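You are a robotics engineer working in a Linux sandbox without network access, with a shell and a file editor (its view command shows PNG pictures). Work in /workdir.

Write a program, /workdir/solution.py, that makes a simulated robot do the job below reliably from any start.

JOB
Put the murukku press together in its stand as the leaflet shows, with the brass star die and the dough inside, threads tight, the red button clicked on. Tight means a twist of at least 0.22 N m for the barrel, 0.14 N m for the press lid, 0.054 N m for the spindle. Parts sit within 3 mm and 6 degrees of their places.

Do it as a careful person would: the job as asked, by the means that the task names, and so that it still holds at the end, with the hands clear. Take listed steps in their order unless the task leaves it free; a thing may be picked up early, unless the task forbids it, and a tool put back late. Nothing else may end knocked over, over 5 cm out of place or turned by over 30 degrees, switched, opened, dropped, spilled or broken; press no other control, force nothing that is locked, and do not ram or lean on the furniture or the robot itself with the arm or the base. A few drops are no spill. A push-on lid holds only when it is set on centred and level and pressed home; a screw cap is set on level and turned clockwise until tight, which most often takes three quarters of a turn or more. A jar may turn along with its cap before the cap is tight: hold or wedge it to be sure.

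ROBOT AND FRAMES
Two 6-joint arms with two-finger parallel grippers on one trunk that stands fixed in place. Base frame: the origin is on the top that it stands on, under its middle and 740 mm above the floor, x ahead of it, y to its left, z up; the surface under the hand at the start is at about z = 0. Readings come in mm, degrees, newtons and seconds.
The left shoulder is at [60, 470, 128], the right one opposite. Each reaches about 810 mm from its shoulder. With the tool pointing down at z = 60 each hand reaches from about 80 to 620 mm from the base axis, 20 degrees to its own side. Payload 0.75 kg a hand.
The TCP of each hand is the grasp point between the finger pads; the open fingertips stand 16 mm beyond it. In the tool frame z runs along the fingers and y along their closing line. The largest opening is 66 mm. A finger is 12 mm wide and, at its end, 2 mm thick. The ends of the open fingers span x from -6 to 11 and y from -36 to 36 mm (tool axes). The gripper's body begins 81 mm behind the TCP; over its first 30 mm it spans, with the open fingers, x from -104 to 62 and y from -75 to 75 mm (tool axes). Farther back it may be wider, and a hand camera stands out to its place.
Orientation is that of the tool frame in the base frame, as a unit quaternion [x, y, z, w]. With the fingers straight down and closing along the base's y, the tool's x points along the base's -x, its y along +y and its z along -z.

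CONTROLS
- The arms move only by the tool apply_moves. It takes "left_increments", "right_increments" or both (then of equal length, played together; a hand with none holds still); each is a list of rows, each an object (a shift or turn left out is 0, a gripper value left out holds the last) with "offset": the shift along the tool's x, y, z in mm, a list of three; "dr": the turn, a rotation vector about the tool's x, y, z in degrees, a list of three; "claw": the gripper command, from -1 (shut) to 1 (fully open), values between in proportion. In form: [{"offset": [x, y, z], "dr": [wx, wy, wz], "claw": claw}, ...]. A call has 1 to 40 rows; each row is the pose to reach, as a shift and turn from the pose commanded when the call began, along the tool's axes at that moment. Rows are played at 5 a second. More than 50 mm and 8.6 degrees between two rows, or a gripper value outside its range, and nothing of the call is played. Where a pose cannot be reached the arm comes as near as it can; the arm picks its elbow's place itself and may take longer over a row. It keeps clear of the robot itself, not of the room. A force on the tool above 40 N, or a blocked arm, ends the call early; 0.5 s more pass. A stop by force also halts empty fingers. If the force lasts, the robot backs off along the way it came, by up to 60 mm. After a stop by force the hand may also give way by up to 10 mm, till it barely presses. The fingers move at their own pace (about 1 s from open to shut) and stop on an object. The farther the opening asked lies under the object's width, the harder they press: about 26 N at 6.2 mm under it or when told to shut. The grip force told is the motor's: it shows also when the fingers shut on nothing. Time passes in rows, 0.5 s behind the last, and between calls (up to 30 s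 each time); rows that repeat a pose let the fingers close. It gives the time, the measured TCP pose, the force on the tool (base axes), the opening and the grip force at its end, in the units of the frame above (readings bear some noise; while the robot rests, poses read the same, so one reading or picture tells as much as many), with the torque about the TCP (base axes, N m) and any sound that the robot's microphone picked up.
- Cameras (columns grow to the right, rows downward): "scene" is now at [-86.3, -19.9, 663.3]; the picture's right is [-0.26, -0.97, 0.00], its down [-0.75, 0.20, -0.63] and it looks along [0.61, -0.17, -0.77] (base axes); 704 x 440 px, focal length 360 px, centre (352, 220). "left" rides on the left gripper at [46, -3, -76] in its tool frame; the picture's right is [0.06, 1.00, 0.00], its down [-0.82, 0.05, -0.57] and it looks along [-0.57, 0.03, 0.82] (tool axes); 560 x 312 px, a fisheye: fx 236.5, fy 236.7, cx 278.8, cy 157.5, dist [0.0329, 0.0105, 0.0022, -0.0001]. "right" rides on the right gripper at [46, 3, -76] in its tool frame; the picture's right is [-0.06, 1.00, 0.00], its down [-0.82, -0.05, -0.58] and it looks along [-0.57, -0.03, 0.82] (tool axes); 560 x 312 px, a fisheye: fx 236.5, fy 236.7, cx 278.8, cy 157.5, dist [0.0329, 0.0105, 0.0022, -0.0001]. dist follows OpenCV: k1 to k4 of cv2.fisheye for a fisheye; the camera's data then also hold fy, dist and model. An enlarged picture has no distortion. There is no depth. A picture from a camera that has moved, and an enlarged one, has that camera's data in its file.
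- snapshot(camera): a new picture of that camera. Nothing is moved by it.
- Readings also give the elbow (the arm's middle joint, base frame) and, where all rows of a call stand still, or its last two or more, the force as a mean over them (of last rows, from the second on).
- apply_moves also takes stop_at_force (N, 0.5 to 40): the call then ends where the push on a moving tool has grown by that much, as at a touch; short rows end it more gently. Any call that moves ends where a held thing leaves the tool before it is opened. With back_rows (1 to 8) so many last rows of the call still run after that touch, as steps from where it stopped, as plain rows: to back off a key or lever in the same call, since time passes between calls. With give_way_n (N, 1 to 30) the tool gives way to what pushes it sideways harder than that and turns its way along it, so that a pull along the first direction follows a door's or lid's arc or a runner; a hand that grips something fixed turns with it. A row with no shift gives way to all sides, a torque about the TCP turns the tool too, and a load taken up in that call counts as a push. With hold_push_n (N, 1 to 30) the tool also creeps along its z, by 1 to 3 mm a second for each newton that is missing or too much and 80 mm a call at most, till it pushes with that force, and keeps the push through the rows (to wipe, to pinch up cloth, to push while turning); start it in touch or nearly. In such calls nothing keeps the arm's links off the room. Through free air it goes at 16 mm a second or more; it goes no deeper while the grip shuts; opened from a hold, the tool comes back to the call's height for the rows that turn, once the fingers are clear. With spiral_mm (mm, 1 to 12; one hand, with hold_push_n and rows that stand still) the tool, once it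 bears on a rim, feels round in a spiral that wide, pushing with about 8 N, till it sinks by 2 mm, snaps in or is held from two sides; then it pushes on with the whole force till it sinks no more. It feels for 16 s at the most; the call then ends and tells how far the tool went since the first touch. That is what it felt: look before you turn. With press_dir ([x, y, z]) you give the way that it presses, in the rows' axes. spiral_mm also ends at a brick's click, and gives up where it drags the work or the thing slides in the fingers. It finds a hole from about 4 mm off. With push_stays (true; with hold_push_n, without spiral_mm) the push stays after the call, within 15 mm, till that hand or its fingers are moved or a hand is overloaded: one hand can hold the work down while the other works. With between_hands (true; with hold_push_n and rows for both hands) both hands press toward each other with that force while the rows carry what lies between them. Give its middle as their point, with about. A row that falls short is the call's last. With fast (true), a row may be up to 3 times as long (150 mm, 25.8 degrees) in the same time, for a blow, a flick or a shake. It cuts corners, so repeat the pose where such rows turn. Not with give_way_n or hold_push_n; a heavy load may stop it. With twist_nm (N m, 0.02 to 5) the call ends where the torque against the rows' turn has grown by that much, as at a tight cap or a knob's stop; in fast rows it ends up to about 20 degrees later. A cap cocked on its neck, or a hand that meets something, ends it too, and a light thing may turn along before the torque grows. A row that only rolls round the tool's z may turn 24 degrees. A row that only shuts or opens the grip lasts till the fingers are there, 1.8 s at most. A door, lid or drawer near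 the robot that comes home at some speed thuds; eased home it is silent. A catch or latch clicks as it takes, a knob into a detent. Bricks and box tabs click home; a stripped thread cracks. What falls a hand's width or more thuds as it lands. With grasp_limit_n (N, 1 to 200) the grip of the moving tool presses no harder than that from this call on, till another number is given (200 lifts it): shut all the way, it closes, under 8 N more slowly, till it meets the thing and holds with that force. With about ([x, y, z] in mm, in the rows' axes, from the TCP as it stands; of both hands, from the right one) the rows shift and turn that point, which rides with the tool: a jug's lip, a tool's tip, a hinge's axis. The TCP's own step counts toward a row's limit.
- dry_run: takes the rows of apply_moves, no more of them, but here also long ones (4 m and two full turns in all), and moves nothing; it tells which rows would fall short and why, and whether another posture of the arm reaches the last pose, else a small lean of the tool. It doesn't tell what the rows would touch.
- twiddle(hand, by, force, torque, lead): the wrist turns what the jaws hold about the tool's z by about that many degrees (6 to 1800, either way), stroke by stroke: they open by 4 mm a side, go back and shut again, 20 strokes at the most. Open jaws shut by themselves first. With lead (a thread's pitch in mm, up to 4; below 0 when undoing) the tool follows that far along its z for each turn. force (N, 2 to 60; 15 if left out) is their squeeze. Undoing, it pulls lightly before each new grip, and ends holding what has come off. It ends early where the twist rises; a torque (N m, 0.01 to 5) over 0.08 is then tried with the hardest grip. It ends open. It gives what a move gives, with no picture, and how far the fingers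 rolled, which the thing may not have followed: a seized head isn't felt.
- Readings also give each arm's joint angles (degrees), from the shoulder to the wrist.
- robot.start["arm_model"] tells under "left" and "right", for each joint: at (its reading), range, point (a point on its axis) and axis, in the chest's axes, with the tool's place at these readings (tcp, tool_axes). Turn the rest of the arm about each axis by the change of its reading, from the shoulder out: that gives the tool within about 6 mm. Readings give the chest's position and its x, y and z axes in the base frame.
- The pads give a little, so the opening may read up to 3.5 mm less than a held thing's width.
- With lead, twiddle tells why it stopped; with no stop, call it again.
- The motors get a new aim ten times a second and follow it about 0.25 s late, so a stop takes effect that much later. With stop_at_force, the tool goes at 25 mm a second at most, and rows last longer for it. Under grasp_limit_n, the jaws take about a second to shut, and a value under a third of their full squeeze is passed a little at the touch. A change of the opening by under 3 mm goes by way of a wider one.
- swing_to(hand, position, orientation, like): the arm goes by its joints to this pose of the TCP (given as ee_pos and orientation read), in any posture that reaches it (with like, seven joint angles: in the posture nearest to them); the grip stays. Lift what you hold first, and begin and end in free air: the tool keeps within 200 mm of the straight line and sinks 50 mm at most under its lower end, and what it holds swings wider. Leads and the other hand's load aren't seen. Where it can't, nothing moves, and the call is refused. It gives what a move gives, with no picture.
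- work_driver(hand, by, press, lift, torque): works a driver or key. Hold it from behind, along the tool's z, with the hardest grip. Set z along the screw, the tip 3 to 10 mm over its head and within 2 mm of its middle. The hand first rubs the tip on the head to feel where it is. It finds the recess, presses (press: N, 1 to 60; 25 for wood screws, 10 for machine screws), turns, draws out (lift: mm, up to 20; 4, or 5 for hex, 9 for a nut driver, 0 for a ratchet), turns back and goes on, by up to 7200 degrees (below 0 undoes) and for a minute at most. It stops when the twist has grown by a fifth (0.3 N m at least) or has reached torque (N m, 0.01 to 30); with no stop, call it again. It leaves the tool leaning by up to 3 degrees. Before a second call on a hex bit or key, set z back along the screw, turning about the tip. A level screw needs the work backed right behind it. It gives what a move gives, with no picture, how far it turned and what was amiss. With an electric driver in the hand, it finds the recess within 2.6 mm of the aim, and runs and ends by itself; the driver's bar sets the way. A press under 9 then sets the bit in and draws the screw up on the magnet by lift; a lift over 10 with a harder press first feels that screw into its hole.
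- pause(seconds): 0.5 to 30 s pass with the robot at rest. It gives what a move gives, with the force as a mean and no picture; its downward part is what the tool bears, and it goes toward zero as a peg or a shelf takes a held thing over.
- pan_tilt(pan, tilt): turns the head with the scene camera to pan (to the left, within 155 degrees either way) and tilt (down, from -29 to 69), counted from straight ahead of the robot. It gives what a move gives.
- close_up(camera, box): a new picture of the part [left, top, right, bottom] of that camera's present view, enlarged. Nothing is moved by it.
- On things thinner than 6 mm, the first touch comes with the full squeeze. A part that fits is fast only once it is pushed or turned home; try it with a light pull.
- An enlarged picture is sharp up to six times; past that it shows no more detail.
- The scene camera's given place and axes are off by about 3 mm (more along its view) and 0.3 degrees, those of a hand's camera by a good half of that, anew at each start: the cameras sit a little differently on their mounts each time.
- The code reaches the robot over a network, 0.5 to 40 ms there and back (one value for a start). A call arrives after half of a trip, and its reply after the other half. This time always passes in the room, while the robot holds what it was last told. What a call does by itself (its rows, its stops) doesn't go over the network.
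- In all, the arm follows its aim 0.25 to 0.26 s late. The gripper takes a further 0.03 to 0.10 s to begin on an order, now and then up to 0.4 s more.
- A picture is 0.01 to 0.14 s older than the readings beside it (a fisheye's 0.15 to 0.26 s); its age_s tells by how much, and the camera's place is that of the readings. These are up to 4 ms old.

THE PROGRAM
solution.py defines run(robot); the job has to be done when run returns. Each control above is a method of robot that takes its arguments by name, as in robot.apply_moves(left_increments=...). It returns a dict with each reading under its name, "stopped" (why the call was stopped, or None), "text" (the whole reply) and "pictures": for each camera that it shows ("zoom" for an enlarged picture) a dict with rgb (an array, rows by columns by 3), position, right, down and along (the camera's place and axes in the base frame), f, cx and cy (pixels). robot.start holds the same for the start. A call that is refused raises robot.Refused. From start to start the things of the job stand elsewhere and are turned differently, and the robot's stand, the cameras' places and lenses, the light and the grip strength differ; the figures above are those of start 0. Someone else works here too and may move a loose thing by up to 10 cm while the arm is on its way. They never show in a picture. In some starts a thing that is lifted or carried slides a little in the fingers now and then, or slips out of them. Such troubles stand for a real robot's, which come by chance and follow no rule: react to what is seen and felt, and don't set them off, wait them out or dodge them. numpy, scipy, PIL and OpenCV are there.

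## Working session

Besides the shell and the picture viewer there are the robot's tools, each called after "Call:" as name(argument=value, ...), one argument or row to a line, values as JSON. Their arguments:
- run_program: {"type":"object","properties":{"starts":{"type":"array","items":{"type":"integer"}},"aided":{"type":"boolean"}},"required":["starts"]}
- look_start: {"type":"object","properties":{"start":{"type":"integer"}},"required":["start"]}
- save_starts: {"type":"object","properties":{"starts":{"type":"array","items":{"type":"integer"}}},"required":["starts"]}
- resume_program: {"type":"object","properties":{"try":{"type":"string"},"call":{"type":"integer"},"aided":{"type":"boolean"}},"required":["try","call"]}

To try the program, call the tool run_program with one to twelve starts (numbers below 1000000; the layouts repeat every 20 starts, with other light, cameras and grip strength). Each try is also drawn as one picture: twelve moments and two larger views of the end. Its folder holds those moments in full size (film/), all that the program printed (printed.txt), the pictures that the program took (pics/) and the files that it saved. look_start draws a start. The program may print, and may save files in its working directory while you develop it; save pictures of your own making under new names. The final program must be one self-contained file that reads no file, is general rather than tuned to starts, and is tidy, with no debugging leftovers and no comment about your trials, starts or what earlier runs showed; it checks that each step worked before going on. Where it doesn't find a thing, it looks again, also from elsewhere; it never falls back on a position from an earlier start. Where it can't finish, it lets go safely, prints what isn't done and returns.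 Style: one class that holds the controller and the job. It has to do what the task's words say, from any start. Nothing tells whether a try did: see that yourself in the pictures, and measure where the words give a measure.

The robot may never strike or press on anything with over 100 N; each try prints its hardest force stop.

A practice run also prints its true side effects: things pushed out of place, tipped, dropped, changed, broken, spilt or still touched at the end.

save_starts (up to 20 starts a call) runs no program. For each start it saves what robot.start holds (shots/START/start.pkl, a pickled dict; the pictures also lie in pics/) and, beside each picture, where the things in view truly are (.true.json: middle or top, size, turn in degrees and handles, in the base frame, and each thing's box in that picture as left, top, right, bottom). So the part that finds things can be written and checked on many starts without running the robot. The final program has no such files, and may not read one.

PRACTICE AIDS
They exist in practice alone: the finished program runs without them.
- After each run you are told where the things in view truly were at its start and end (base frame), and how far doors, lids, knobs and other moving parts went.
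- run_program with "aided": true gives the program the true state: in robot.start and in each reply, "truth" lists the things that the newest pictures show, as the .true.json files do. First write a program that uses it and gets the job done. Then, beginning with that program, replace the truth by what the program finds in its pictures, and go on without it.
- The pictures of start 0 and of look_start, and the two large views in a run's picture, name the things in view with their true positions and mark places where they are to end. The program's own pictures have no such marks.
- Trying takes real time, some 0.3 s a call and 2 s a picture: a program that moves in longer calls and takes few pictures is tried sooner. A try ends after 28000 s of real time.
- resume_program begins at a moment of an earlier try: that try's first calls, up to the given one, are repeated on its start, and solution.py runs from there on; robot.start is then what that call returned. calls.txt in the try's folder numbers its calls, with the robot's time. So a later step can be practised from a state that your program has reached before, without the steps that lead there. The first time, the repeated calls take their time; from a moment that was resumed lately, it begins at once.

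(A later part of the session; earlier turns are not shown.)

```bash
cd /workdir; sed -n 860,1200p press.py
```

```text
            self.things[name] = self.rest(name)

    def ground(self, points):
        """The height of what lies fixed under each point."""
        heights = np.zeros(len(points))
        for name in ("board", "mat", "pedestal", "stand"):
            if name in self.things:
                local = carry(inv(self.things[name]), points) * [1, 1, 0]
                for solid in SHAPES[name]:
                    low, high = solid.corners[:, 2].min(), solid.corners[:, 2].max()
                    over = inside([SimpleNamespace(**{**vars(solid), "hole": False})], local + (low + high) / 2 * UP)
                    heights[over] = self.things[name][2, 3] + (low if solid.hole else high)
        return heights if "board" in self.things else heights + BOARD_TOP

    def resting(self, picture, camera, name, attitude, pixel):
        """The pose of a part that rests in that attitude with the middle of its colour seen at the pixel."""
        middle, body = carry(attitude, CORES[name].mean(0)), carry(attitude, np.vstack([SKINS[name], CORES[name]]))
        z = middle[2] - body[:, 2].min() + BOARD_TOP
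        for _ in range(3):
            foot = at_height(picture, camera, pixel, z) - middle
            z += (self.ground(body + foot) - (body + foot)[:, 2]).max()
        return shift(*at_height(picture, camera, pixel, z) - middle) @ attitude

    def free_pixels(self, picture, camera):
        """Where a picture is not taken up by things that are already known."""
        free = np.ones(picture["rgb"].shape[:2], np.uint8)
        for name, pose in self.things.items():
            for solid in SHAPES[name] if name not in ("board", "mat", "pedestal", "stand") else ():
                corners = carry(pose, solid.corners)
                if not solid.hole and (carry(inv(camera), corners)[:, 2] > 20).all():
                    outline = np.clip(outline_of(picture, camera, corners), -1e4, 1e4).astype(np.int32)
                    cv2.fillConvexPoly(free, outline, 0)
        return cv2.erode(free, np.ones((5, 5), np.uint8))

    def spot(self, picture, camera, name, tilts):
        """How well a part is met where it fits the picture best, tipped by one of the tilts, and its pose there."""
        free, middle, size = self.free_pixels(picture, camera), CORES[name].mean(0), np.ptp(CORES[name], axis=0).max()
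        patches = (tint(picture, COLOURS[name]) * free > 0.5).astype(np.uint8)
        _, _, boxes, centres = cv2.connectedComponentsWithStats(cv2.morphologyEx(patches, cv2.MORPH_OPEN, np.ones((3, 3))))
        found = []
        for (left, top, width, height, area), centre in zip(boxes[1:], centres[1:]):
            place = at_height(picture, camera, centre, BOARD_TOP)
            scale = picture["f"] / np.linalg.norm(place - camera[:3, 3])
            if area < 0.04 * (size * scale) ** 2 or max(width, height) > 250 * scale or not 0 < place[0] < 750:
                continue
            pace = max(3, int(size * scale / 20))
            moves = np.mgrid[left - 2 * pace:left + width + 2 * pace:pace, top - 2 * pace:top + height + 2 * pace:pace]
            moves = moves.reshape(2, -1).T - centre
            for attitude in attitudes(name, tilts):
                pose = self.resting(picture, camera, name, attitude, centre)
                merit = slide_over(picture, camera, name, pose, moves, free)
                found.append((merit.max(), attitude, centre + moves[merit.argmax()]))
        screens = [(SHAPES[other], [pose], 1.0) for other, pose in self.things.items() if other != "board"]
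        best = 0.0, None
        for _, attitude, pixel in sorted(found, key=lambda one: -one[0])[:4]:
            pose, upright = self.resting(picture, camera, name, attitude, pixel) @ shift(*middle), tilt_of(attitude) < 1
            link = unknown(pose, (4, 4, 0.1), (0, 0, 8)) if upright else unknown(pose, 3, 8)
            bodies = {name: (SHAPES[name], [link, shift(*-middle)])}
            met, _ = fit_edges([picture], [camera], bodies, screens, (4, 3, 2, 2, 1.5, 1))[name]
            pose = product(bodies[name][1])
            merit = met * slide_over(picture, camera, name, pose, np.zeros((1, 2)), free)[0] * (1 if upright else 0.85)
            best = max(best, (merit, pose), key=lambda one: one[0])
        return best

    # ------------------------------------------------------------ looking with a hand

    def wide_picture(self, camera):
        return dict(self.robot.snapshot(camera=camera)["pictures"][camera])

    def close_picture(self, camera, pose, points):
        """An enlarged picture round the points from a camera that stands at pose."""
        lens = self.lenses[camera]
        height, width = lens["rgb"].shape[:2]
        pixels = np.clip(project(lens, pose, points), 0, [width, height])
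        middle = (pixels.min(0) + pixels.max(0)) / 2
        half = np.maximum((pixels.max(0) - pixels.min(0)) / 2 + 0.03 * lens["f"], 0.1 * lens["f"])
        frame = np.r_[np.maximum(middle - half, 0), np.minimum(middle + half, [width, height])]
        return dict(self.robot.close_up(camera=camera, box=[int(v) for v in frame])["pictures"]["zoom"])

    def calibrate_mount(self, hand):
        """Find how the camera sits on the hand from the outline of its own fingers."""
        arm = self.arms[hand]
        outline = finger_outline(arm.opening)
        picture = self.close_picture(hand, arm.mount, np.array([[3, -45, 10], [3, 45, 10], [-20, 0, -20.0]]))
        edges = visible_edges(picture, arm.mount, outline, np.eye(4))
        found, _ = best_move(picture, arm.mount, [edges], np.eye(4), leeway(2.5, 0))
        mount = unknown(arm.mount, 2.0, 0.2)
        mount.pose = inv(found) @ arm.mount
        met, _ = fit_edges([picture], [mount], {"fingers": (outline, [])}, [], (2, 1.5, 1, 1, 0.6, 0.6))["fingers"]
        if met > 0.6:
            arm.mount = mount.pose
        return met > 0.6

    def look(self, hand, focus=None, loose=0.0, wide=True, slid=0.3):
        """Find the hand's true pose, that of the focus and that of the held part from the hand's camera.

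        The focus may be loose mm off its known place, the held part slid mm off its known grip.
        """
        arm, tool = self.arms[hand], self.belief(hand)
        eye = [tool, arm.mount]
        bodies = {name: (SHAPES[name], self.loose_pose(name, loose if name == focus else None))
                  for name in self.things if name != "leaflet"}
        screens = [(SHAPES["leaflet"], [self.things["leaflet"]], 8.0), (fingers(arm.opening), [tool], 1.2)]
        load = [(SHAPES[arm.held], [tool, arm.grip], 1.0 + slid)] if arm.held else []
        pictures = []
        if wide:
            pictures.append(self.wide_picture(hand))
            self.shake_down(pictures[0], eye, tool, bodies, screens + load)
            fit_edges(pictures, eye, bodies, screens + load, (4, 3, 2, 2))
        if focus:
            subject = carry(self.things[focus], self.telling_points(focus))
            if arm.held:
                subject = np.vstack([subject, carry(tool.pose @ arm.grip, self.telling_points(arm.held, True))])
            pictures.append(self.close_picture(hand, product(eye), subject))
        if arm.held:
            for leeway_mm in (slid, 3.0, 8.0):
                pinch = unknown(shift(*PINCH), (leeway_mm, 0.4, leeway_mm), 0.5 + leeway_mm * np.array([1, 2, 1]))
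                held = {arm.held: (SHAPES[arm.held], [tool, pinch, shift(*-PINCH) @ arm.grip])}
                self.shake_down(pictures[-1], eye, pinch, held, screens)
                if fit_edges(pictures[-1:], [product(eye)], {arm.held: (SHAPES[arm.held], [tool.pose, *held[arm.held][1][1:]])},
                             screens, (1.5, 1, 0.6))[arm.held][0] > 0.75:
                    break
            load = [(*held[arm.held], 1.0)]
        if focus and loose:
            others = [(*body, 0.0) for name, body in bodies.items() if name != focus and name in self.built]
            self.shake_down(pictures[-1], eye, bodies[focus][1][0], {focus: bodies[focus]}, screens + load + others)
        elif not wide:
            self.shake_down(pictures[-1], eye, tool, bodies, screens + load)
        if arm.held:
            bodies.update(held)
        met = fit_edges(pictures, eye, bodies, screens, (2, 1.5, 1.2, 1, 0.8, 0.6, 0.6))
        self.seen, self.met = pictures[-1], met
        if focus in STEPS and focus not in self.built and met[focus][0] < 0.55:
            del self.things[focus]
            raise Trouble(f"the {focus} is not where it was")
        if arm.held and met[arm.held][0] < 0.5:
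            raise Trouble(f"the {arm.held} has shifted in the fingers")
        self.learn(hand, tool)
        if focus and loose:
            self.things[focus] = product(bodies[focus][1])
        if arm.held:
            arm.grip = product(held[arm.held][1][1:])

    @staticmethod
    def shake_down(picture, eye, link, bodies, screens):
        """Search one unknown link, in the eye's chain or in the bodies', over all its leeway."""
        camera, poses = product(eye), {name: product(chain) for name, (_, chain) in bodies.items()}
        blinds = [(shape, product(chain), margin) for shape, chain, margin in screens]
        edges = [visible_edges(picture, camera, shape, poses[name], blinds + [
            (bodies[other][0], poses[other], -0.15) for other in bodies if other != name], spacing=7.0)
            for name, (shape, _) in bodies.items()]
        chain = eye if link is eye[0] else next(iter(bodies.values()))[1]
        frame = product(chain[:[id(one) for one in chain].index(id(link)) + 1])
        move, _ = best_move(picture, camera, edges, frame, 1.3 * link.spread)
        link.pose = link.pose @ inv(frame) @ (inv(move) if chain is eye else move) @ frame

    def loose_pose(self, name, loose):
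        """A thing's pose as a chain to be fitted; without loose it serves as a landmark."""
        pose, middle = self.things[name], SKINS[name].mean(0) * [0, 0, 1]
        if loose:
            spin = 2 * loose if name in ("cup", "crank") else 0
            return [unknown(pose @ shift(*middle), loose, (1.5 * loose, 1.5 * loose, spin)), shift(*-middle)]
        if loose == 0 or name in self.built:
            return [unknown(pose, 0.2, (0.1, 0.1, 0.5))]
        if tilt_of(pose) > 1:
            return [unknown(pose, 1.5, 3)]
        return [unknown(pose, (1, 1, 0.1), (0, 0, 0.2 if name == "board" else 2))]

    @staticmethod
    def telling_points(name, held=False):
        """The part of a thing that a close look should take in."""
        points = SKINS[name]
        if name == "stand":
            return points[points[:, 2] > 20]
        if name == "crank":
            return points[points[:, 0] < 30]
        return points if held else points[points[:, 2] > points[:, 2].max() - 40]

    def find_flats(self, hand):
        """Find how the spindle's hexagon is turned in the picture just taken."""
        shape, spin = SHAPES["spindle"], unknown(np.eye(4), 0.2, (0, 0, 18))
        eye, bodies = [self.pose(hand) @ self.arms[hand].mount], {"flats": (shape[3:4], [self.things["spindle"], spin])}
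        screens = [(shape[4:], [self.things["spindle"]], 0.3), (fingers(self.arms[hand].opening), [self.pose(hand)], 1.2)]
        self.shake_down(self.seen, eye, spin, bodies, screens)
        self.met = fit_edges([self.seen], eye, bodies, screens, (0.6, 0.4, 0.4, 0.3))
        self.things["spindle"] = self.things["spindle"] @ turn(2, yaw_of(spin.pose))

    # ------------------------------------------------------------ planning

    def strain(self, hand, pose):
        """What a pose costs the arm; infinite where it is out of reach."""
        joints = self.reading(hand, pose)
        room = np.minimum(joints - JOINT_LOW, JOINT_HIGH - joints)
        if room.min() < 0:
            return np.inf
        return np.maximum(1 - room / [10, 10, 15, 80, 10, 50], 0).sum() + (joints[3] / 60) ** 2 + (joints[5] / 150) ** 2

    def floor(self, points):
        """The height of the board or the table under each point, erring on the high side."""
        if "board" not in self.things:
            return np.full(len(points), BOARD_TOP)
        return BOARD_TOP * inside(SHAPES["board"], carry(inv(self.things["board"]), points) * [1, 1, 0] - UP, 6.0)

    @staticmethod
    def obstacles(things):
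        return np.vstack([np.zeros((0, 3))] + [carry(pose, SKINS[name]) for name, pose in things.items()
                                               if name not in ("board", "mat")])

    def clearance(self, hand, pose, opening, points, load=None):
        """Roughly the gap in mm from the hand, with its forearm and its load, to the points and the floor."""
        forearm = link_frames(hand, joints_for(hand, pose))[3]
        parts = [(solid, pose) for solid in fingers(round(opening)) + PALM] + [(FOREARM, forearm)]
        if load:
            parts.append((WRAPS[load[0]], pose @ load[1]))
        gap = 30.0
        for k, (solid, frame) in enumerate(parts):
            corners = carry(frame, solid.corners)
            near = points[((points > corners.min(0) - 30) & (points < corners.max(0) + 30)).all(1)]
            if len(near):
                gap = min(gap, (carry(inv(frame), near) @ solid.planes[:, :3].T + solid.planes[:, 3]).max(1).min())
            if corners[:, 2].min() < BOARD_TOP + 35:
                height = (corners[:, 2] - self.floor(corners)).min()
                gap = min(gap, 4 * height + 10 if k < 2 else height - 3)
        return gap

    def raised(self, hand, pose, z):
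        """The pose lifted to at least z, and drawn in as far as the reach demands."""
        pose = shift(0, 0, max(z - pose[2, 3], 0)) @ pose
        inward = shoulder(hand) - (pose[:3, 3] - 200 * pose[:3, 2])
        inward = shift(*(5 * inward[:2] / np.linalg.norm(inward[:2])))
        for _ in range(60):
            if self.reading(hand, pose)[2] > JOINT_LOW[2]:
                break
            pose = inward @ pose
        return pose

    def leaned(self, hand, pose, point):
        """The pose leaned away from the shoulder about a point of the tool, as far as the reach demands."""
        pivot = carry(pose, point)
        outward = np.degrees(np.arctan2(*(pivot - shoulder(hand))[1::-1]))
        nudge = shift(*pivot) @ turn(2, outward) @ turn(1, -0.5) @ turn(2, -outward) @ shift(*-pivot)
        for _ in range(60):
            if self.reading(hand, pose)[2] > JOINT_LOW[2] - 4:
                break
            pose = nudge @ pose
        return pose

    def travel(self, hand, goal, opening=None):
        """Go to the goal on the lowest arc that clears everything."""
        arm, start, points = self.arms[hand], self.pose(hand), self.obstacles(self.things)
        load = (arm.held, arm.grip) if arm.held else None
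        width, best = max(arm.opening, opening or 0), (-np.inf, None)
        for z in np.arange(min(start[2, 3], goal[2, 3], 390), 400, 25):
            ends = [joints_for(hand, self.raised(hand, pose, z)) for pose in (start, goal)]
            count = 2 + int(np.abs(ends[1] - ends[0]) @ LEVER / 45)
            arc = [tool_pose(hand, joints) for joints in np.linspace(*ends, count)]
            gap = min(self.clearance(hand, pose, width, points, load) for pose in arc)
            if gap > best[0] + 1:
                best = gap, arc
            if gap >= 20:
                break
        self.move(hand, *best[1], goal, opening=opening)

    def cheapest(self, hand, name, choices, opening):
        """Of (tool pose, part pose) choices for gripping or releasing, the cheapest: its cost and its index."""
        others = self.obstacles({other: pose for other, pose in self.things.items() if other != name})
        strains = [self.strain(hand, tool) for tool, _ in choices]
        best = np.inf, None
        for k in np.argsort(strains):
            if strains[k] >= best[0]:
                break
            tool, place = choices[k]
            backed, points = tool @ shift(0, 0, -45), np.vstack([others, carry(place, SKINS[name])])
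            cost = max(strains[k], self.strain(hand, backed), self.strain(hand, shift(0, 0, 25) @ tool))
            if cost < best[0]:
                gap = min(self.clearance(hand, pose, opening, points) for pose in (tool, backed))
                if gap > 1:
                    best = min(best, (cost + 3 * max(1 - gap / 12, 0), k), key=lambda one: one[0])
        return best

    def plan_carry(self, name, source, places, grasp, pitches):
        """The cheapest way for one hand to take a part from source to one of the places."""
        best, opening = SimpleNamespace(cost=np.inf), self.gape(grasp.width)
        tips = np.vstack([finger.corners[:4] for finger in fingers(round(opening))])
        for pitch, hand in itertools.product(sorted(pitches, key=lambda pitch: abs(pitch - 10)), SIDE):
            slant = (abs(pitch - 10) / 25) ** 2
            for sides in [[side] for side in grasp.sides] if len(grasp.sides) < 3 or grasp.site[0, 3] else [grasp.sides]:
                if slant >= best.cost:
                    break
                tools = [source @ grasp.site @ pointing(side, pitch) @ shift(*-PINCH) for side in sides]
                lows = [(carry(tool, tips)[:, 2] - self.floor(carry(tool, tips))).min() for tool in tools]
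                tools = [shift(0, 0, np.clip(1 - low, 0, 6)) @ tool for tool, low in zip(tools, lows)]
                taking, k = self.cheapest(hand, name, [(tool, source) for tool in tools], opening)
                if slant + taking < best.cost:
                    grip = inv(tools[k]) @ source
                    setting, k = self.cheapest(hand, name, [(place @ inv(grip), place) for place in places], opening - 8)
                    if slant + taking + setting < best.cost:
                        best = SimpleNamespace(cost=slant + taking + setting, hand=hand, grip=grip, place=places[k],
                                               width=grasp.width)
        return best

    @staticmethod
    def gape(width):
        return min(width + 22, 66)

    def rest(self, name):
        """Where a part lies when it has been put in, before it is screwed down."""
        frame = self.things["stand"] @ shift(0, 0, STEPS[name].rest)
        return frame @ turn(2, yaw_of(inv(frame) @ self.things["spindle"])) if name == "crank" else frame

    def places_aside(self, name):
        """Poses for a part on a free patch of the board, as near to both arms as there is one."""
        if name == "spindle":
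            return [self.things["holder"] @ shift(0, 0, 28) @ turn(2, yaw) for yaw in ANY]
        others = {other: pose for other, pose in self.things.items() if other != name}
        points = np.vstack([self.obstacles(others), carry(self.things["mat"], SKINS["mat"])])
        spots = carry(self.things["board"], np.mgrid[-160:100:20, -300:300:20, 0:1].reshape(3, -1).T)
        room = np.array([np.linalg.norm((points - spot)[:, :2], axis=1).min() for spot in spots])
        room[self.ground(spots) > BOARD_TOP + 1] = 0
        far = np.max([np.linalg.norm(spots - shoulder(hand), axis=1) for hand in SIDE], axis=0)
        spot = spots[np.argmin(far + 8 * np.maximum(75 - room, 0))]
        centre = shift(-32 if name == "crank" else 0)
        return [shift(*spot) @ turn(2, yaw) @ centre for yaw in ANY]

    def plan_bringing(self, name):
        """The plan that takes a part to its place; where that is awkward, one that first stands it up elsewhere."""
        how, source = STEPS[name], self.things[name]
        places = [self.rest(name) @ shift(0, 0, how.hover) @ turn(2, yaw) for yaw in how.turns]
        pitches = range(0, how.steepest + 1, 10)
        plan = self.plan_carry(name, source, places, how.grasp, pitches)
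        if plan.cost > 7:
            aside = self.places_aside(name)
            if name == "crank":
                costs = np.array([self.plan_carry(name, place, places, how.grasp, pitches).cost for place in aside[::2]])
                aside = [place for place, cost in zip(aside[::2], costs) if cost <= costs.min() + 1.5]
            relays = [self.plan_carry(name, source, aside, grasp, range(-60, 61, 10)) for grasp in (how.righting, how.grasp) if grasp]
            relay = min(relays, key=lambda one: one.cost)
            if relay.cost < np.inf and (plan.cost == np.inf or apart(source, relay.place)[0] > 80):
                return relay, False
        if plan.cost == np.inf:
            raise Trouble(f"there is no way to grip the {name}")
```

```bash
cd /workdir; sed -n 1200,1521p press.py
```

```text
            raise Trouble(f"there is no way to grip the {name}")
        return plan, True

    # ------------------------------------------------------------ handling

    def park(self, hand):
        if not self.arms[hand].parked:
            self.travel(hand, shift(300, -480 * SIDE[hand], 240) @ pointing(0, 10), opening=None if self.arms[hand].held else 66)
            self.arms[hand].parked = True

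    def clear_for(self, hand):
        self.park(next(other for other in SIDE if other != hand))

    def nearer_hand(self):
        return min(SIDE, key=lambda hand: np.linalg.norm(self.things["stand"][:3, 3] - shoulder(hand)))

    def take(self, name, plan):
        """Pick a part up, going by sight."""
        hand, arm, was = plan.hand, self.arms[plan.hand], self.things[name]
        site = carry(inv(plan.grip), PINCH)

        def grasp(back):
            change = self.things[name] @ inv(was)
            tool = (change if tilt_of(change) > 6 else turn(2, yaw_of(change))) @ was @ inv(plan.grip)
            return shift(*carry(self.things[name], site) - carry(tool, PINCH)) @ tool @ shift(0, 0, -back)

        between_fingers = carry(plan.grip, SKINS[name])
        depth = PINCH[2] - between_fingers[np.abs(between_fingers[:, 0] - PINCH[0]) < 25, 2].min()
        self.clear_for(hand)
        self.travel(hand, grasp(depth + 45), opening=self.gape(plan.width))
        self.look(hand, name, loose=3)
        self.move(hand, grasp(depth + 14), speed=15)
        self.look(hand, name, loose=1.5 * (tilt_of(was) > 3), wide=False)
        for _ in range(5):
            self.move(hand, grasp(0), speed=8)
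            self.look(hand, name, wide=False)
            if np.abs(carry(inv(self.pose(hand)) @ grasp(0), PINCH) - PINCH).max() < 1.6:
                break
        if depth < 0:
            self.bear(hand, 2)
        self.jaws(hand, 0, grasp_limit_n=STEPS[name].squeeze)
        if not -4.5 < arm.opening - plan.width < 2.5:
            raise Trouble(f"the fingers missed the {name}")
        arm.held, arm.width, arm.grip = name, arm.opening, inv(self.pose(hand)) @ self.things.pop(name)
        arm.grip = shift(0, -carry(arm.grip, site)[1], 0) @ arm.grip
        self.move(hand, self.leaned(hand, shift(0, 0, 35) @ self.pose(hand), PINCH), speed=12)

    def bring(self, hand, place, onto):
        """Carry the held part to a little over a place, and see how it lies in the fingers."""
        tool = place @ inv(self.arms[hand].grip)
        self.travel(hand, self.raised(hand, tool, tool[2, 3] + 22))
        self.look(hand, onto, slid=2)

    def held_miss(self, hand, onto, goal):
        """How far the held part's foot is seen to lie beside and above the goal."""
        self.look(hand, onto, wide=onto is None)
        miss = (self.pose(hand) @ self.arms[hand].grip - goal)[:3, 3]
        return np.hypot(*miss[:2]), miss[2]

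    def aim(self, hand, onto, goal, within=1.2, tries=3):
        """Bring the held part to the goal by sight; tells whether it got there."""
        arm = self.arms[hand]
        for _ in range(tries):
            self.move(hand, goal @ inv(arm.grip), speed=8)
            self.settle(hand, goal @ inv(arm.grip), arm.grip[:3, 3], within=0.7 * within, tries=5)
            beside, above = self.held_miss(hand, onto, goal)
            if beside < within and abs(above) < 2.5:
                return True
        return False

    def feed(self, hand, onto, place, hover, down, sunk, within=2.0):
        """Lower the held part into an opening, and try again from above while it lands on the rim."""
        arm = self.arms[hand]
        for _ in range(10):
            self.aim(hand, onto, shift(0, 0, hover) @ place)
            self.move(hand, shift(0, 0, down) @ place @ inv(arm.grip), speed=max(3, (hover - down) / 6), touch=True)
            if down < 0:
                self.bear(hand, 2)
            beside, above = self.held_miss(hand, onto, place)
            if above < sunk and beside < within:
                return
        raise Trouble(f"the {arm.held} does not go into the {onto}")

    def let_go(self, hand, lands=None):
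        """Open the fingers and draw back; a held part is taken to land at that height."""
        arm = self.arms[hand]
        if (np.abs(arm.slack) > STICTION + 0.3).any():
            self.bear(hand, 0)
        if arm.held:
            pose = self.things[arm.held] = self.pose(hand) @ arm.grip
            pose[2, 3] = pose[2, 3] if lands is None else lands
        arm.held = None
        self.jaws(hand, min(arm.opening + 15, 66))
        self.move(hand, self.leaned(hand, self.pose(hand) @ shift(0, 0, -45), PINCH), speed=12)

    def set_aside(self, hand, place=None):
        """Stand the held part up on the board, or in its holder."""
        arm = self.arms[hand]
        name = arm.held
        if place is None:
            places = self.places_aside(name)
            _, k = self.cheapest(hand, name, [(place @ inv(arm.grip), place) for place in places], arm.opening + 14)
            place = places[k or 0]
        if name == "spindle":
            self.bring(hand, place, "holder")
            self.feed(hand, "holder", shift(0, 0, -28) @ place, 28, 10, 18, 3.0)
        else:
            self.bring(hand, place, None)
            self.move(hand, shift(0, 0, 5) @ place @ inv(arm.grip), speed=8)
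            self.look(hand)
            self.move(hand, shift(0, 0, -2) @ place @ inv(arm.grip), speed=3, touch=True)
            self.bear(hand, 2)
        self.let_go(hand, BOARD_TOP)
        self.look(hand, name, loose=3)

    # ------------------------------------------------------------ the steps

    def put_in(self, name):
        """Carry a part to its place in the press and leave it there; returns the hand that did."""
        how = STEPS[name]
        for _ in range(3):
            plan, direct = self.plan_bringing(name)
            self.take(name, plan)
            if direct:
                break
            self.set_aside(plan.hand, plan.place)
        else:
            raise Trouble(f"the {name} does not get within reach")
        hand, place = plan.hand, shift(0, 0, -how.hover) @ plan.place
        self.bring(hand, plan.place, how.onto)
        if name == "star die":
            self.hold_over_cup(hand, plan.place)
        else:
            self.feed(hand, how.onto, place, how.hover, how.down, how.sunk, 3.5 if name in ("dough", "piston") else 2.0)
        if name == "spindle":
            self.start_thread(hand, place)
        elif name == "crank":
            self.seat_crank(hand, place)
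        elif name == "button":
            self.click_button(hand, place)
        self.let_go(hand, place[2, 3])
        return hand

    def hold_over_cup(self, hand, place):
        """Hold the die in the middle of the cup's mouth, with the fingertips just clear of the rim."""
        arm = self.arms[hand]
        tips = carry(place @ inv(arm.grip), fingers(arm.opening)[0].corners[:4])[:, 2].min()
        rim = self.things["cup"][2, 3] + 24
        if not self.aim(hand, "cup", shift(0, 0, max(rim + 2 - tips, -3)) @ place, 1.0, 8):
            raise Trouble("the die does not come to lie over the cup")

    def twist_held(self, hand, place, degrees, force):
        """Turn the held part clockwise about the upright through its place, bearing down on it."""
        arm = self.arms[hand]
        now = self.pose(hand) @ arm.grip
        goal = shift(*place[:2, 3], now[2, 3] - 1) @ turn(2, yaw_of(now) - degrees)
        self.move(hand, goal @ inv(arm.grip), speed=3, touch=True)
        self.bear(hand, force)

    def start_thread(self, hand, place):
        """Turn the spindle in till it stands by itself, as a light pull shows."""
        for _ in range(4):
            self.twist_held(hand, place, 11, 2)
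            self.look(hand, "lid", wide=False)
        self.turned["spindle"] = 0.0
        _, before = self.held_miss(hand, "lid", place)
        self.bear(hand, -3)
        _, after = self.held_miss(hand, "lid", place)
        if after - before > 3:
            raise Trouble("the spindle's thread has not caught")
        self.bear(hand, 0)

    def seat_crank(self, hand, place):
        """Work the crank down over the spindle's hexagon and push it home."""
        arm = self.arms[hand]
        for offset in (0, 0, 7, -7, 0, 14, -14, 21, -21, 28, 0, 7, -7, 0):
            goal = place @ turn(2, offset)
            self.aim(hand, "spindle", shift(0, 0, 14) @ goal, 1.0, 2)
            self.move(hand, shift(0, 0, 6) @ goal @ inv(arm.grip), speed=3, touch=True)
            self.bear(hand, 3)
            if self.held_miss(hand, "spindle", place)[1] < 8:
                for force in (4, 6, 8):
                    self.bear(hand, force)
                if self.held_miss(hand, "spindle", place)[1] < 3:
                    return
        raise Trouble("the crank does not go onto the hexagon")

    def click_button(self, hand, place):
        """Press the button down on its pin till it clicks."""
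        for force in (3, 5, 7, 9, 11, 13, 15):
            self.bear(hand, force)
            if "snap" in self.reply["text"] or "click" in self.reply["text"]:
                return
        if self.held_miss(hand, "spindle", place)[1] > 2:
            raise Trouble("the button does not click on")

    def over(self, hand, name, roll, back=0.0):
        """The tool's pose for turning a threaded part, upright as far as the reach allows."""
        how = THREADS[name]
        point = self.things[name][:3, 3] + (how.height + back) * UP
        outward = np.degrees(np.arctan2(*(point - shoulder(hand))[1::-1]))
        tool = shift(*point) @ pointing(outward, 0) @ shift(0, 0, -how.depth)
        return self.leaned(hand, tool, how.depth * UP) @ turn(2, roll)

    def screw(self, name):
        """Screw a part down stroke by stroke till it is tight; returns the hand that did."""
        how, hand = THREADS[name], self.nearer_hand()
        arm, clear = self.arms[hand], SKINS[name][:, 2].max() - how.height - how.depth + 32
        home = self.rest(name)[2, 3] - how.travel
        self.clear_for(hand)
        self.travel(hand, self.over(hand, name, 0, clear), opening=how.opening)
        self.look(hand, name)
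        self.move(hand, self.over(hand, name, 0, clear / 2), speed=10)
        self.look(hand, name, wide=False)
        self.move(hand, self.over(hand, name, 0), speed=8)
        for _ in range(12):
            self.roll(hand, -150 - self.rolled(hand))
            for _ in range(4):
                self.look(hand, name, wide=False)
                if self.settle(hand, self.over(hand, name, -150), how.depth * UP, 1.6, 3.0, 0):
                    break
                self.settle(hand, self.over(hand, name, -150), how.depth * UP, 0.9, 2.5, 4)
            self.jaws(hand, 0, grasp_limit_n=200)
            tight = self.stroke(hand, name)
            self.jaws(hand, how.opening)
            self.things[name][2, 3] = max(self.rest(name)[2, 3] - how.pitch * self.turned[name] / 360, home)
            if tight:
                self.things[name][2, 3] = home
                break
        self.move(hand, self.over(hand, name, self.rolled(hand), clear), speed=10)
        self.roll(hand, -self.rolled(hand))
        if not tight:
            raise Trouble(f"the {name} does not get tight")
        return hand

    def stroke(self, hand, name):
        """Turn the gripped part on; where it has run home, add twist by small steps. Tells whether it is tight."""
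        how, start, tight = THREADS[name], self.rolled(hand), False
        while not tight and self.rolled(hand) < 120:
            if not self.roll(hand, 140 - self.rolled(hand), 8.0, twist_nm=how.stop):
                break
            for _ in range(24):
                self.send(hand, [{"dr": [0, 0, 0.8]}] * 3)
                tight = self.reply[hand + "_torque"][2] > how.tight
                if tight:
                    break
        self.turned[name] += self.rolled(hand) - start
        return tight

    def check(self, hand, name, height=0.0):
        """See that a part sits that high over its rest in the press, or else learn where it is."""
        goal = shift(0, 0, height) @ self.rest(name)
        self.look(hand, name, loose=2)
        middle = SKINS[name].mean(0) * [0, 0, 1]
        miss = carry(self.things[name], middle) - carry(goal, middle)
        self.miss = miss, tilt_of(self.things[name])
        if np.hypot(*miss[:2]) > 3 or abs(miss[2]) > 3 or tilt_of(self.things[name]) > 4.5:
            raise Trouble(f"the {name} does not sit right")
        self.things[name] = goal @ turn(2, yaw_of(inv(goal) @ self.things[name]))

    def fit(self, name):
        """Do the leaflet's step for one part."""
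        if name not in self.things:
            self.search(name)
        if self.turned.get(name, 0) < 90:
            hand = self.put_in(name)
            if name != "dough":
                self.check(hand, name)
        if name in THREADS:
            hand = self.screw(name)
            self.check(hand, name, -THREADS[name].travel)
        if name == "spindle":
            self.find_flats(hand)
        self.built.append(name)

    def recover(self):
        """After a trouble, put down what is still held and get the hands clear."""
        for hand, arm in self.arms.items():
            if arm.held and arm.opening > arm.width - 4:
                self.move(hand, self.leaned(hand, shift(0, 0, 30) @ self.pose(hand), PINCH), speed=10)
                self.set_aside(hand)
            elif not arm.parked:
                arm.held = None
                self.let_go(hand)

    def attempt(self, action, *arguments):
        """Do something, over again after each trouble; tells whether it got done."""
        for tried in range(6):
            try:
                if tried:
                    self.recover()
                action(*arguments)
                return True
            except (Trouble, self.robot.Refused) as trouble:
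                print(trouble)
        return False

    def prepare(self):
        for hand in SIDE:
            self.park(hand)
            self.calibrate_mount(hand)
        self.survey()
        for hand in SIDE:
            self.look(hand)

    def finish(self):
        self.recover()
        for hand in SIDE:
            self.park(hand)

    def run(self):
        if self.attempt(self.prepare):
            for name in STEPS:
                if not self.attempt(self.fit, name):
                    break
        self.attempt(self.finish)
        left = [name for name in STEPS if name not in self.built]
        print("Not done: " + ", ".join(left) if left else "The press is put together.")


def run(robot):
    PressAssembler(robot).run()
```

```bash
cd /workdir; cat dev/hooks.py; cat dev/t_survey.py; cat dev/sv.py; cat dev/sh.py; cat solution.py
```

```text
"""development helpers: overlays, logging, truth"""
import sys,time,pickle,json; sys.path.insert(0,'/workdir')
import numpy as np, cv2, press
from press import *
from PIL import Image
np.set_printoptions(precision=1,suppress=True,linewidth=200)
NAME={'die cup':'cup','dough roll':'dough','press crank':'crank','press lid':'lid','end button':'button','iron stand':'stand','press board':'board'}
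def overlay(picture,eye,bodies,screens):
    cam=product(eye);img=picture['rgb'].copy();poses={n:product(c) for n,(s,c) in bodies.items()}
    for k,(n,(s,c)) in enumerate(bodies.items()):
        oth=[(bodies[o][0],poses[o],-.15) for o in bodies if o!=n]+[(a,product(b),m) for a,b,m in screens]
        P,D=visible_edges(picture,cam,s,poses[n],oth,spacing=6)
        for u in project(picture,cam,P):cv2.circle(img,(int(u[0]*16),int(u[1]*16)),12,(0,255,255) if len(c)>1 else (255,0,255),-1,cv2.LINE_AA,4)
    return img
STATE={'n':0,'save':True,'last':None}
_fit=press.fit_edges
def fit_logged(pictures,eye,bodies,screens,reaches):
    out=_fit(pictures,eye,bodies,screens,reaches);STATE['last']=(pictures,eye,bodies,screens);return out
press.fit_edges=fit_logged
def dump(tag=''):
    pictures,eye,bodies,screens=STATE['last'];STATE['n']+=1
    for k,p in enumerate(pictures):
        Image.fromarray(overlay(p,eye,bodies,screens)).save(f"v{STATE['n']:03d}{'abc'[k]}.jpg",quality=92)
    pickle.dump(([{a:b for a,b in p.items() if isinstance(a,str) and a not in('smooth','colours')} for p in pictures],product(eye),{n:product(c) for n,(s,c) in bodies.items()},[(s,product(c),m) for s,c,m in screens]),open(f"v{STATE['n']:03d}.pkl",'wb'))
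    return STATE['n']
def things_from_truth(tr):
    out={}
    for t in tr:
        n=NAME.get(t['name'],t['name']);P=shift(t['centre'][0],t['centre'][1],t['foot_top_z'][0])@turn(2,t['yaw'])
        if n=='crank':P=P@shift(-31.8)
        if n=='leaflet':P=shift(t['centre'][0],t['centre'][1],12)
        if n=='board':
            P=shift(t['centre'][0]-65,t['centre'][1],12);out['mat']=P@shift(-100,-150);out['holder']=P@shift(20,-250);out['leaflet']=P@shift(233,200)
        out[n]=P
    return out
def fmt(P): return f"[{P[0,3]:.1f} {P[1,3]:.1f} {P[2,3]:.1f}] tilt {np.degrees(P[0,2]):.1f},{np.degrees(P[1,2]):.1f} yaw {yaw_of(P):.0f}"
def sheet(ims,cols,name='tmp/a.png',scale=1):
    ims=[np.array(Image.open(i).convert('RGB')) if isinstance(i,str) else i for i in ims]
    h=max(i.shape[0] for i in ims);w=max(i.shape[1] for i in ims);W=np.zeros((h*-(-len(ims)//cols),w*cols,3),np.uint8)
    for k,i in enumerate(ims):W[k//cols*h:k//cols*h+i.shape[0],k%cols*w:k%cols*w+i.shape[1]]=i
    if scale!=1:W=cv2.resize(W,None,fx=scale,fy=scale,interpolation=cv2.INTER_AREA)
    Image.fromarray(W).save('/workdir/'+name)

import os
LOOKS=sys.stdout
if '/workdir'!=os.getcwd():sys.stdout=open('log.txt','w',buffering=1);LOOKS=open('looks.txt','w')
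class Counter:
    def __init__(s,robot):s.r=robot;s.n=0;s.start=robot.start;s.Refused=robot.Refused;s.truth={t['name']:t for t in robot.start.get('truth',[])};s.log=open('replies.txt','w')
    def __getattr__(s,k):
        f=getattr(s.r,k)
        def g(**kw):
            s.n+=1;r=f(**kw)
            for t in r.get('truth') or []:s.truth[t['name']]=t
            if k not in('snapshot','close_up'):print(s.n,k,{a:(len(b) if 'incr' in a else b) for a,b in kw.items()},r['text'],file=s.log,flush=True)
            return r
        return g
RNAME={v:k for k,v in NAME.items()}
class Dev(PressAssembler):
    def __init__(self,robot,path=None):
        if path is None:super().__init__(Counter(robot))
        else:
            d,n=pickle.load(open(path,'rb'));self.__dict__.update(d);self.robot=Counter(robot);self.robot.n=n;self.note(robot.start)
    def checkpoint(self,tag):
        self.note(self.robot.pause(seconds=.5))
        pickle.dump(({k:v for k,v in self.__dict__.items() if k!='robot'},self.robot.n),open(f'cp_{tag}.pkl','wb'));print(f'CHECKPOINT {tag} call {self.robot.n} t={self.reply["time"]}',flush=True)
    def true(self,n):
        t=self.robot.truth.get(RNAME.get(n,n));return f"T{t['centre'][:2]} z{t['foot_top_z']} y{t['yaw']:.0f} t{t['tilt']}" if t else ''
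    def look(self,hand,focus=None,*a,**k):
        t0=time.process_time();H0=self.pose(hand);met=super().look(hand,focus,*a,**k);t1=time.process_time()-t0
        arm=self.arms[hand];H=self.pose(hand)
        print(f"  look#{dump()} {hand[0]} {focus} dH {H[:3,3]-H0[:3,3]} {apart(H,H0)[1]:.1f}d",' '.join(f'{n}:{m:.2f}/{c}' for n,(m,c) in met.items() if n in(focus,arm.held)),
              'rest %.2f'%(sum(m*c for n,(m,c) in met.items() if n not in(focus,arm.held))/(1+sum(c for n,(m,c) in met.items() if n not in(focus,arm.held)))),('held '+fmt(H@arm.grip) if arm.held else (fmt(self.things[focus]) if focus else '')),self.true(arm.held or focus),file=LOOKS,flush=True)
        return met

def show(s,h):
    r=s.reply;t=r['text'].split('\n');k=[i for i,l in enumerate(t) if l.startswith('head pan')][0]
    print('   >',r['time'],'F',r[h+'_wrist_force'],'M',r[h+'_torque'],'w',r[h+'_gripper_width'],fmt(s.pose(h)@shift(*PINCH)@turn(1,180)),[l for l in t[:k] if not l.startswith(('left_','right_','chest','time'))][1:],t[k+1:],flush=True)
def begin(robot):
    s=Dev(robot);s.things=things_from_truth(robot.start['truth'])
    for h in SIDE:s.park(h);s.calibrate_mount(h)
    retruth(s)
    for h in SIDE:s.look(h)
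    return s
def retruth(s):
    s.robot.snapshot(camera='scene');s.things.update({k:v for k,v in things_from_truth(list(s.robot.truth.values())).items() if k not in s.built})
def bring(s,name,onto,seat,gap,within=1.2,force=200,**kw):
    cost,h,grip,end=s.plan_carry(name,shift(0,0,gap)@seat,**kw);arm=s.arms[h]
    print('PLAN',name,round(cost,2),h,joints_for(h,end@inv(grip)).round(),flush=True)
    o='left' if h=='right' else 'right'
    if abs(s.pose(o)[1,3])<400:s.park(o)
    s.take(h,name,grip,force)
    s.travel(h,s.raised(h,end@inv(arm.grip),(end@inv(arm.grip))[2,3]+28))
    s.look(h,onto,slid=2)
    s.move(h,shift(0,0,6)@end@inv(arm.grip),speed=10)
    print('aligned',s.align(h,onto,end,within))
    return h
def finish(s,h,name,seat,extra=10):
    s.let_go(h,extra);show(s,h);s.things[name]=seat@turn(2,yaw_of(inv(seat)@s.things[name]));s.built.append(name)
    s.move(h,s.raised(h,s.pose(h),s.pose(h)[2,3]+40),speed=15);s.look(h,name);s.checkpoint(name.replace(' ',''))

def peek(s,h,*names):
    s.robot.snapshot(camera='scene');s.robot.snapshot(camera=h);print('   TRUE',[(n,s.true(n)) for n in names],flush=True)

def roll(s,h,deg,dz=0,step=24,**kw):
    n=int(np.ceil(abs(deg)/step));rows=[{'dr':[0,0,deg*k/n],'offset':[0,0,dz*k/n]} for k in range(1,n+1)]
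    s.note(s.robot.apply_moves(**{h+'_increments':rows},**kw))
def rollpos(s,h): return SIDE[h]*s.arms[h].joints[5]     # grows clockwise
def tr(s,h,*names):
    s.robot.snapshot(camera=h);print('   TRUE',[(n,s.true(n)) for n in names],flush=True)

def brief(s,h,tag,*names):
    r=s.reply;t=r['text'].split('\n');k=[i for i,l in enumerate(t) if l.startswith('head pan')][0];arm=s.arms[h]
    if names:s.robot.snapshot(camera=h)
    print(f"{tag} c{s.robot.n} t{r['time']:.0f} F{r[h+'_wrist_force']} Mz{r[h+'_torque'][2]} w{r[h+'_gripper_width']}",fmt(s.pose(h)@arm.grip) if arm.held else fmt(s.pose(h)@shift(*PINCH)@turn(1,180)),*[l[:70] for l in t[:k] if not l.startswith(('left_','right_','chest','time'))][1:],*[l[:70] for l in t[k+1:]],*[n+':'+s.true(n) for n in names],flush=True)
def aim(s,h,onto,end,within=.8,tries=5):
    arm=s.arms[h]
    for k in range(tries):
        s.settle(h,end@inv(arm.grip),arm.grip[:3,3]);s.look(h,onto,wide=False)
        m=(s.pose(h)@arm.grip)[:3,3]-end[:3,3]
        if np.hypot(*m[:2])<within and abs(m[2])<2.5:break
    return m
def bring2(s,name,onto,seat,gap,within=1.,force=200,**kw):
    cost,h,grip,end=s.plan_carry(name,shift(0,0,gap)@seat,**kw);arm=s.arms[h]
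    print('PLAN',name,round(cost,2),h,joints_for(h,end@inv(grip)).round(),'pitch',round(180-tilt_of(grip)),flush=True)
    o='left' if h=='right' else 'right'
    if abs(s.pose(o)[1,3])<400:s.park(o)
    s.take(h,name,grip,force);brief(s,h,'took',name)
    s.travel(h,s.raised(h,end@inv(arm.grip),(end@inv(arm.grip))[2,3]+22))
    s.look(h,onto,slid=2)
    print('aligned',aim(s,h,onto,end,within));brief(s,h,'over',name)
    return h,end
def over(s,h,name,point,depth,rollto):
    """least leaning pose with tool z=depth at point, at that clockwise roll"""
    d=point[:2]-shoulder(h)[:2];head=np.degrees(np.arctan2(d[1],d[0]))
    for p in np.arange(0,20,.5):
        G=shift(*point)@pointing(head,p)@turn(2,rollto)@shift(0,0,-depth)
        if s.reading(h,G)[2]>21:return G,p
def screw(s,h,name,height,depth,width,twist,target,pitch,strokes,force=200,names=(),step=8):
    arm=s.arms[h]
    def G(r,up=0):return over(s,h,name,carry(s.things[name],(height+up)*UP),depth,r)[0]
    print('lean',over(s,h,name,carry(s.things[name],height*UP),depth,0)[1])
    top=SKINS[name][:,2].max()-height+17-depth
    if apart(s.pose(h),G(0))[0]>15:
        s.travel(h,G(0,top+15),opening=width);s.look(h,name)
        s.move(h,G(0,top/2),speed=10);s.look(h,name,wide=False);s.move(h,G(0),speed=8)
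    for k in range(strokes):
        roll(s,h,-150-rollpos(s,h))
        for _ in range(3):
            s.look(h,name,wide=False)
            if s.settle(h,G(-150),depth*UP,1.6,3,0):break
            s.settle(h,G(-150),depth*UP,.9,2.5,4)
        s.jaws(h,0,grasp_limit_n=force)
        roll(s,h,290,0,step,twist_nm=twist);brief(s,h,f'stroke{k}',name,*names);stop=s.reply['stopped']
        if stop:
            out=[];r0=rollpos(s,h);s.jaws(h,0,grasp_limit_n=200)
            for i in range(14):
                s.note(s.robot.apply_moves(**{h+'_increments':[{'dr':[0,0,1.5]}]*3}));out.append((round(rollpos(s,h)-r0,1),s.reply[h+'_torque'][2]))
                if out[-1][1]>target+.1:break
            print('curve',*[f'{a}:{b}' for a,b in out]);brief(s,h,'tight',name);roll(s,h,-1.5)
        s.jaws(h,width);s.things[name]=shift(0,0,-pitch*290/360)@s.things[name]
        if stop:arm.slack*=0;break
    s.move(h,G(150,top+15),speed=10);roll(s,h,-rollpos(s,h));brief(s,h,'end',name,*names)
def peck(s,h,onto,end,down,need):
    arm=s.arms[h]
    for k in range(8):
        s.move(h,shift(0,0,-down)@end@inv(arm.grip),speed=3);s.look(h,onto,wide=False,slid=.5);brief(s,h,'peck',arm.held)
        if (s.pose(h)@arm.grip)[2,3]<end[2,3]-need:return True
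        s.move(h,end@inv(arm.grip),speed=5);aim(s,h,onto,end,.9,3)
def done(s,h,name,seat,extra=10,up=40):
    s.let_go(h,extra);s.things[name]=seat@turn(2,yaw_of(inv(seat)@s.things[name]));s.built.append(name)
    if up:s.move(h,s.raised(h,s.pose(h),s.pose(h)[2,3]+up),speed=15)
    brief(s,h,'done',name)
def fresh(s):
    for h in SIDE:
        if abs(s.pose(h)[1,3])<400:s.park(h)
    retruth(s)
from sv import *
class Off(PressAssembler):
    def __init__(s):
        s.things={};s.built=['stand'];s.arms={h:SimpleNamespace(error=np.zeros(18),held=None) for h in SIDE}
    def spot(s,p,c,n,t):
        r=super().spot(p,c,n,t);s.m=getattr(s,'m',{});s.m[n]=r[0];return r
def centre(n,P):return carry(P,(corners_of(SHAPES[n]).min(0)+corners_of(SHAPES[n]).max(0))/2)
if __name__=='__main__':
  for i in [int(a) for a in sys.argv[1:]] or IDS:
    t0=time.process_time();s=Off();p=data(i)[0];T=truth(i)
    cam=s.find_board(p);s.find_parts(p,cam);d=centre('stand',s.things['stand'])-T['stand']['centre']
    out=f'{i} off {d[:2].round()} byaw {yaw_of(s.things["board"]):.1f} {yaw_of(s.things["stand"])%60:.1f} b-s {(s.things["board"]-s.things["stand"])[:2,3].round(1)}'
    for n in STEPS:
        P=s.things.get(n);out+=f' |{n[:3]} {s.m[n]:.1f}'+(' NONE' if P is None else f' e{np.linalg.norm(centre(n,P)-d-T[n]["centre"]):.0f}'+(f' t{tilt_of(P):.0f}/{T[n]["tilt"]}' if tilt_of(P)>1 or T[n]['tilt'] else '') if n in T else ' ?')
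    print(out,f'{time.process_time()-t0:.0f}s',flush=True);pickle.dump(s.things,open(f'/workdir/tmp/things{i}.pkl','wb'))
import sys,glob; sys.path.insert(0,'/workdir/dev')
from hooks import *
import json
def data(i):
    f=glob.glob(f'/workdir/runs/0[12][90]_start{i}/survey.pkl')[0];pic,wide,hands=pickle.load(open(f,'rb'))
    k=pic['f']/wide['f'];M=np.array([[k,0,pic['cx']-.5-k*(wide['cx']-.5)],[0,k,pic['cy']-.5-k*(wide['cy']-.5)]])
    ref=cv2.warpAffine(wide['rgb'],M,(2112,880));rgb=pic['rgb'].astype(np.float32)
    for r in range(2):
        for c in range(3):
            s=np.s_[r*440:r*440+440,c*704:c*704+704];rgb[s]*=np.median((ref[s][::8,::8]+1.)/(rgb[s][::8,::8]+1.),axis=(0,1))
    pic['rgb']=np.clip(rgb,0,255).astype(np.uint8);return pic,wide,hands
IDS=[0,1,2,3,4,5,6,7,8,9,10,11,13,14,16,17,18,19]
def truth(i):
    TR={}
    for c in['left','right','scene']:TR.update({NAME.get(t['name'],t['name']):t for t in json.load(open(f'/workdir/shots/{i%20}/pics/000_{c}.true.json'))['things']})
    return TR
def crop(pic,xyz,r=110,z=2):
    u=project(pic,camera_pose(pic),np.array(xyz,float)).astype(int);im=np.pad(pic['rgb'],((r,r),(r,r),(0,0)))
    return cv2.resize(im[u[1]:u[1]+2*r,u[0]:u[0]+2*r],None,fx=z,fy=z,interpolation=cv2.INTER_CUBIC)
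import sys,glob; sys.path.insert(0,'/workdir/dev')
from hooks import *
d=glob.glob(f'/workdir/runs/{sys.argv[1]}*')[0] if '_' not in sys.argv[1] else '/workdir/runs/'+sys.argv[1].replace('_','_start')
cols=int(sys.argv[2]);sc=float(sys.argv[3]);fs=[]
for a in sys.argv[4:]:
    fs+=sorted(glob.glob(f'{d}/v{int(a):03d}?.jpg'))[-1:] if a.isdigit() else sorted(glob.glob(f'{d}/{a}'))
sheet(fs,cols,scale=sc)
import sys; sys.path.insert(0,'/workdir/dev')
from hooks import *
def run(robot):
    s=Dev(robot);s.things={}
    for h in SIDE:
        s.move(h,shift(300,-480*SIDE[h],250)@pointing(0,10))
    r=s.note(robot.pan_tilt(pan=0,tilt=57))
    wide=s.wide_picture('scene');f=1150.;k=wide['f']/f
    can=np.zeros((880,2112,3),np.uint8)
    for row in range(2):
        for col in range(3):
            l=wide['cx']+(col*704-1056)*k;t=wide['cy']+(row*440-440)*k
            z=robot.close_up(camera='scene',box=[int(l-1),int(t-1),int(l+704*k+2),int(t+440*k+2)])['pictures']['zoom']
            m=f/z['f'];M=np.array([[m,0,1056-col*704-.5-m*(z['cx']-.5)],[0,m,440-row*440-.5-m*(z['cy']-.5)]])
            can[row*440:row*440+440,col*704:col*704+704]=cv2.warpAffine(z['rgb'],M,(704,440),borderMode=cv2.BORDER_REPLICATE)
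    pic=dict(wide,rgb=can,f=f,cx=1056.,cy=440.)
    pickle.dump((pic,wide,{h:(s.wide_picture(h),s.pose(h)) for h in SIDE}),open('survey.pkl','wb'));Image.fromarray(can).save('survey.jpg')
```

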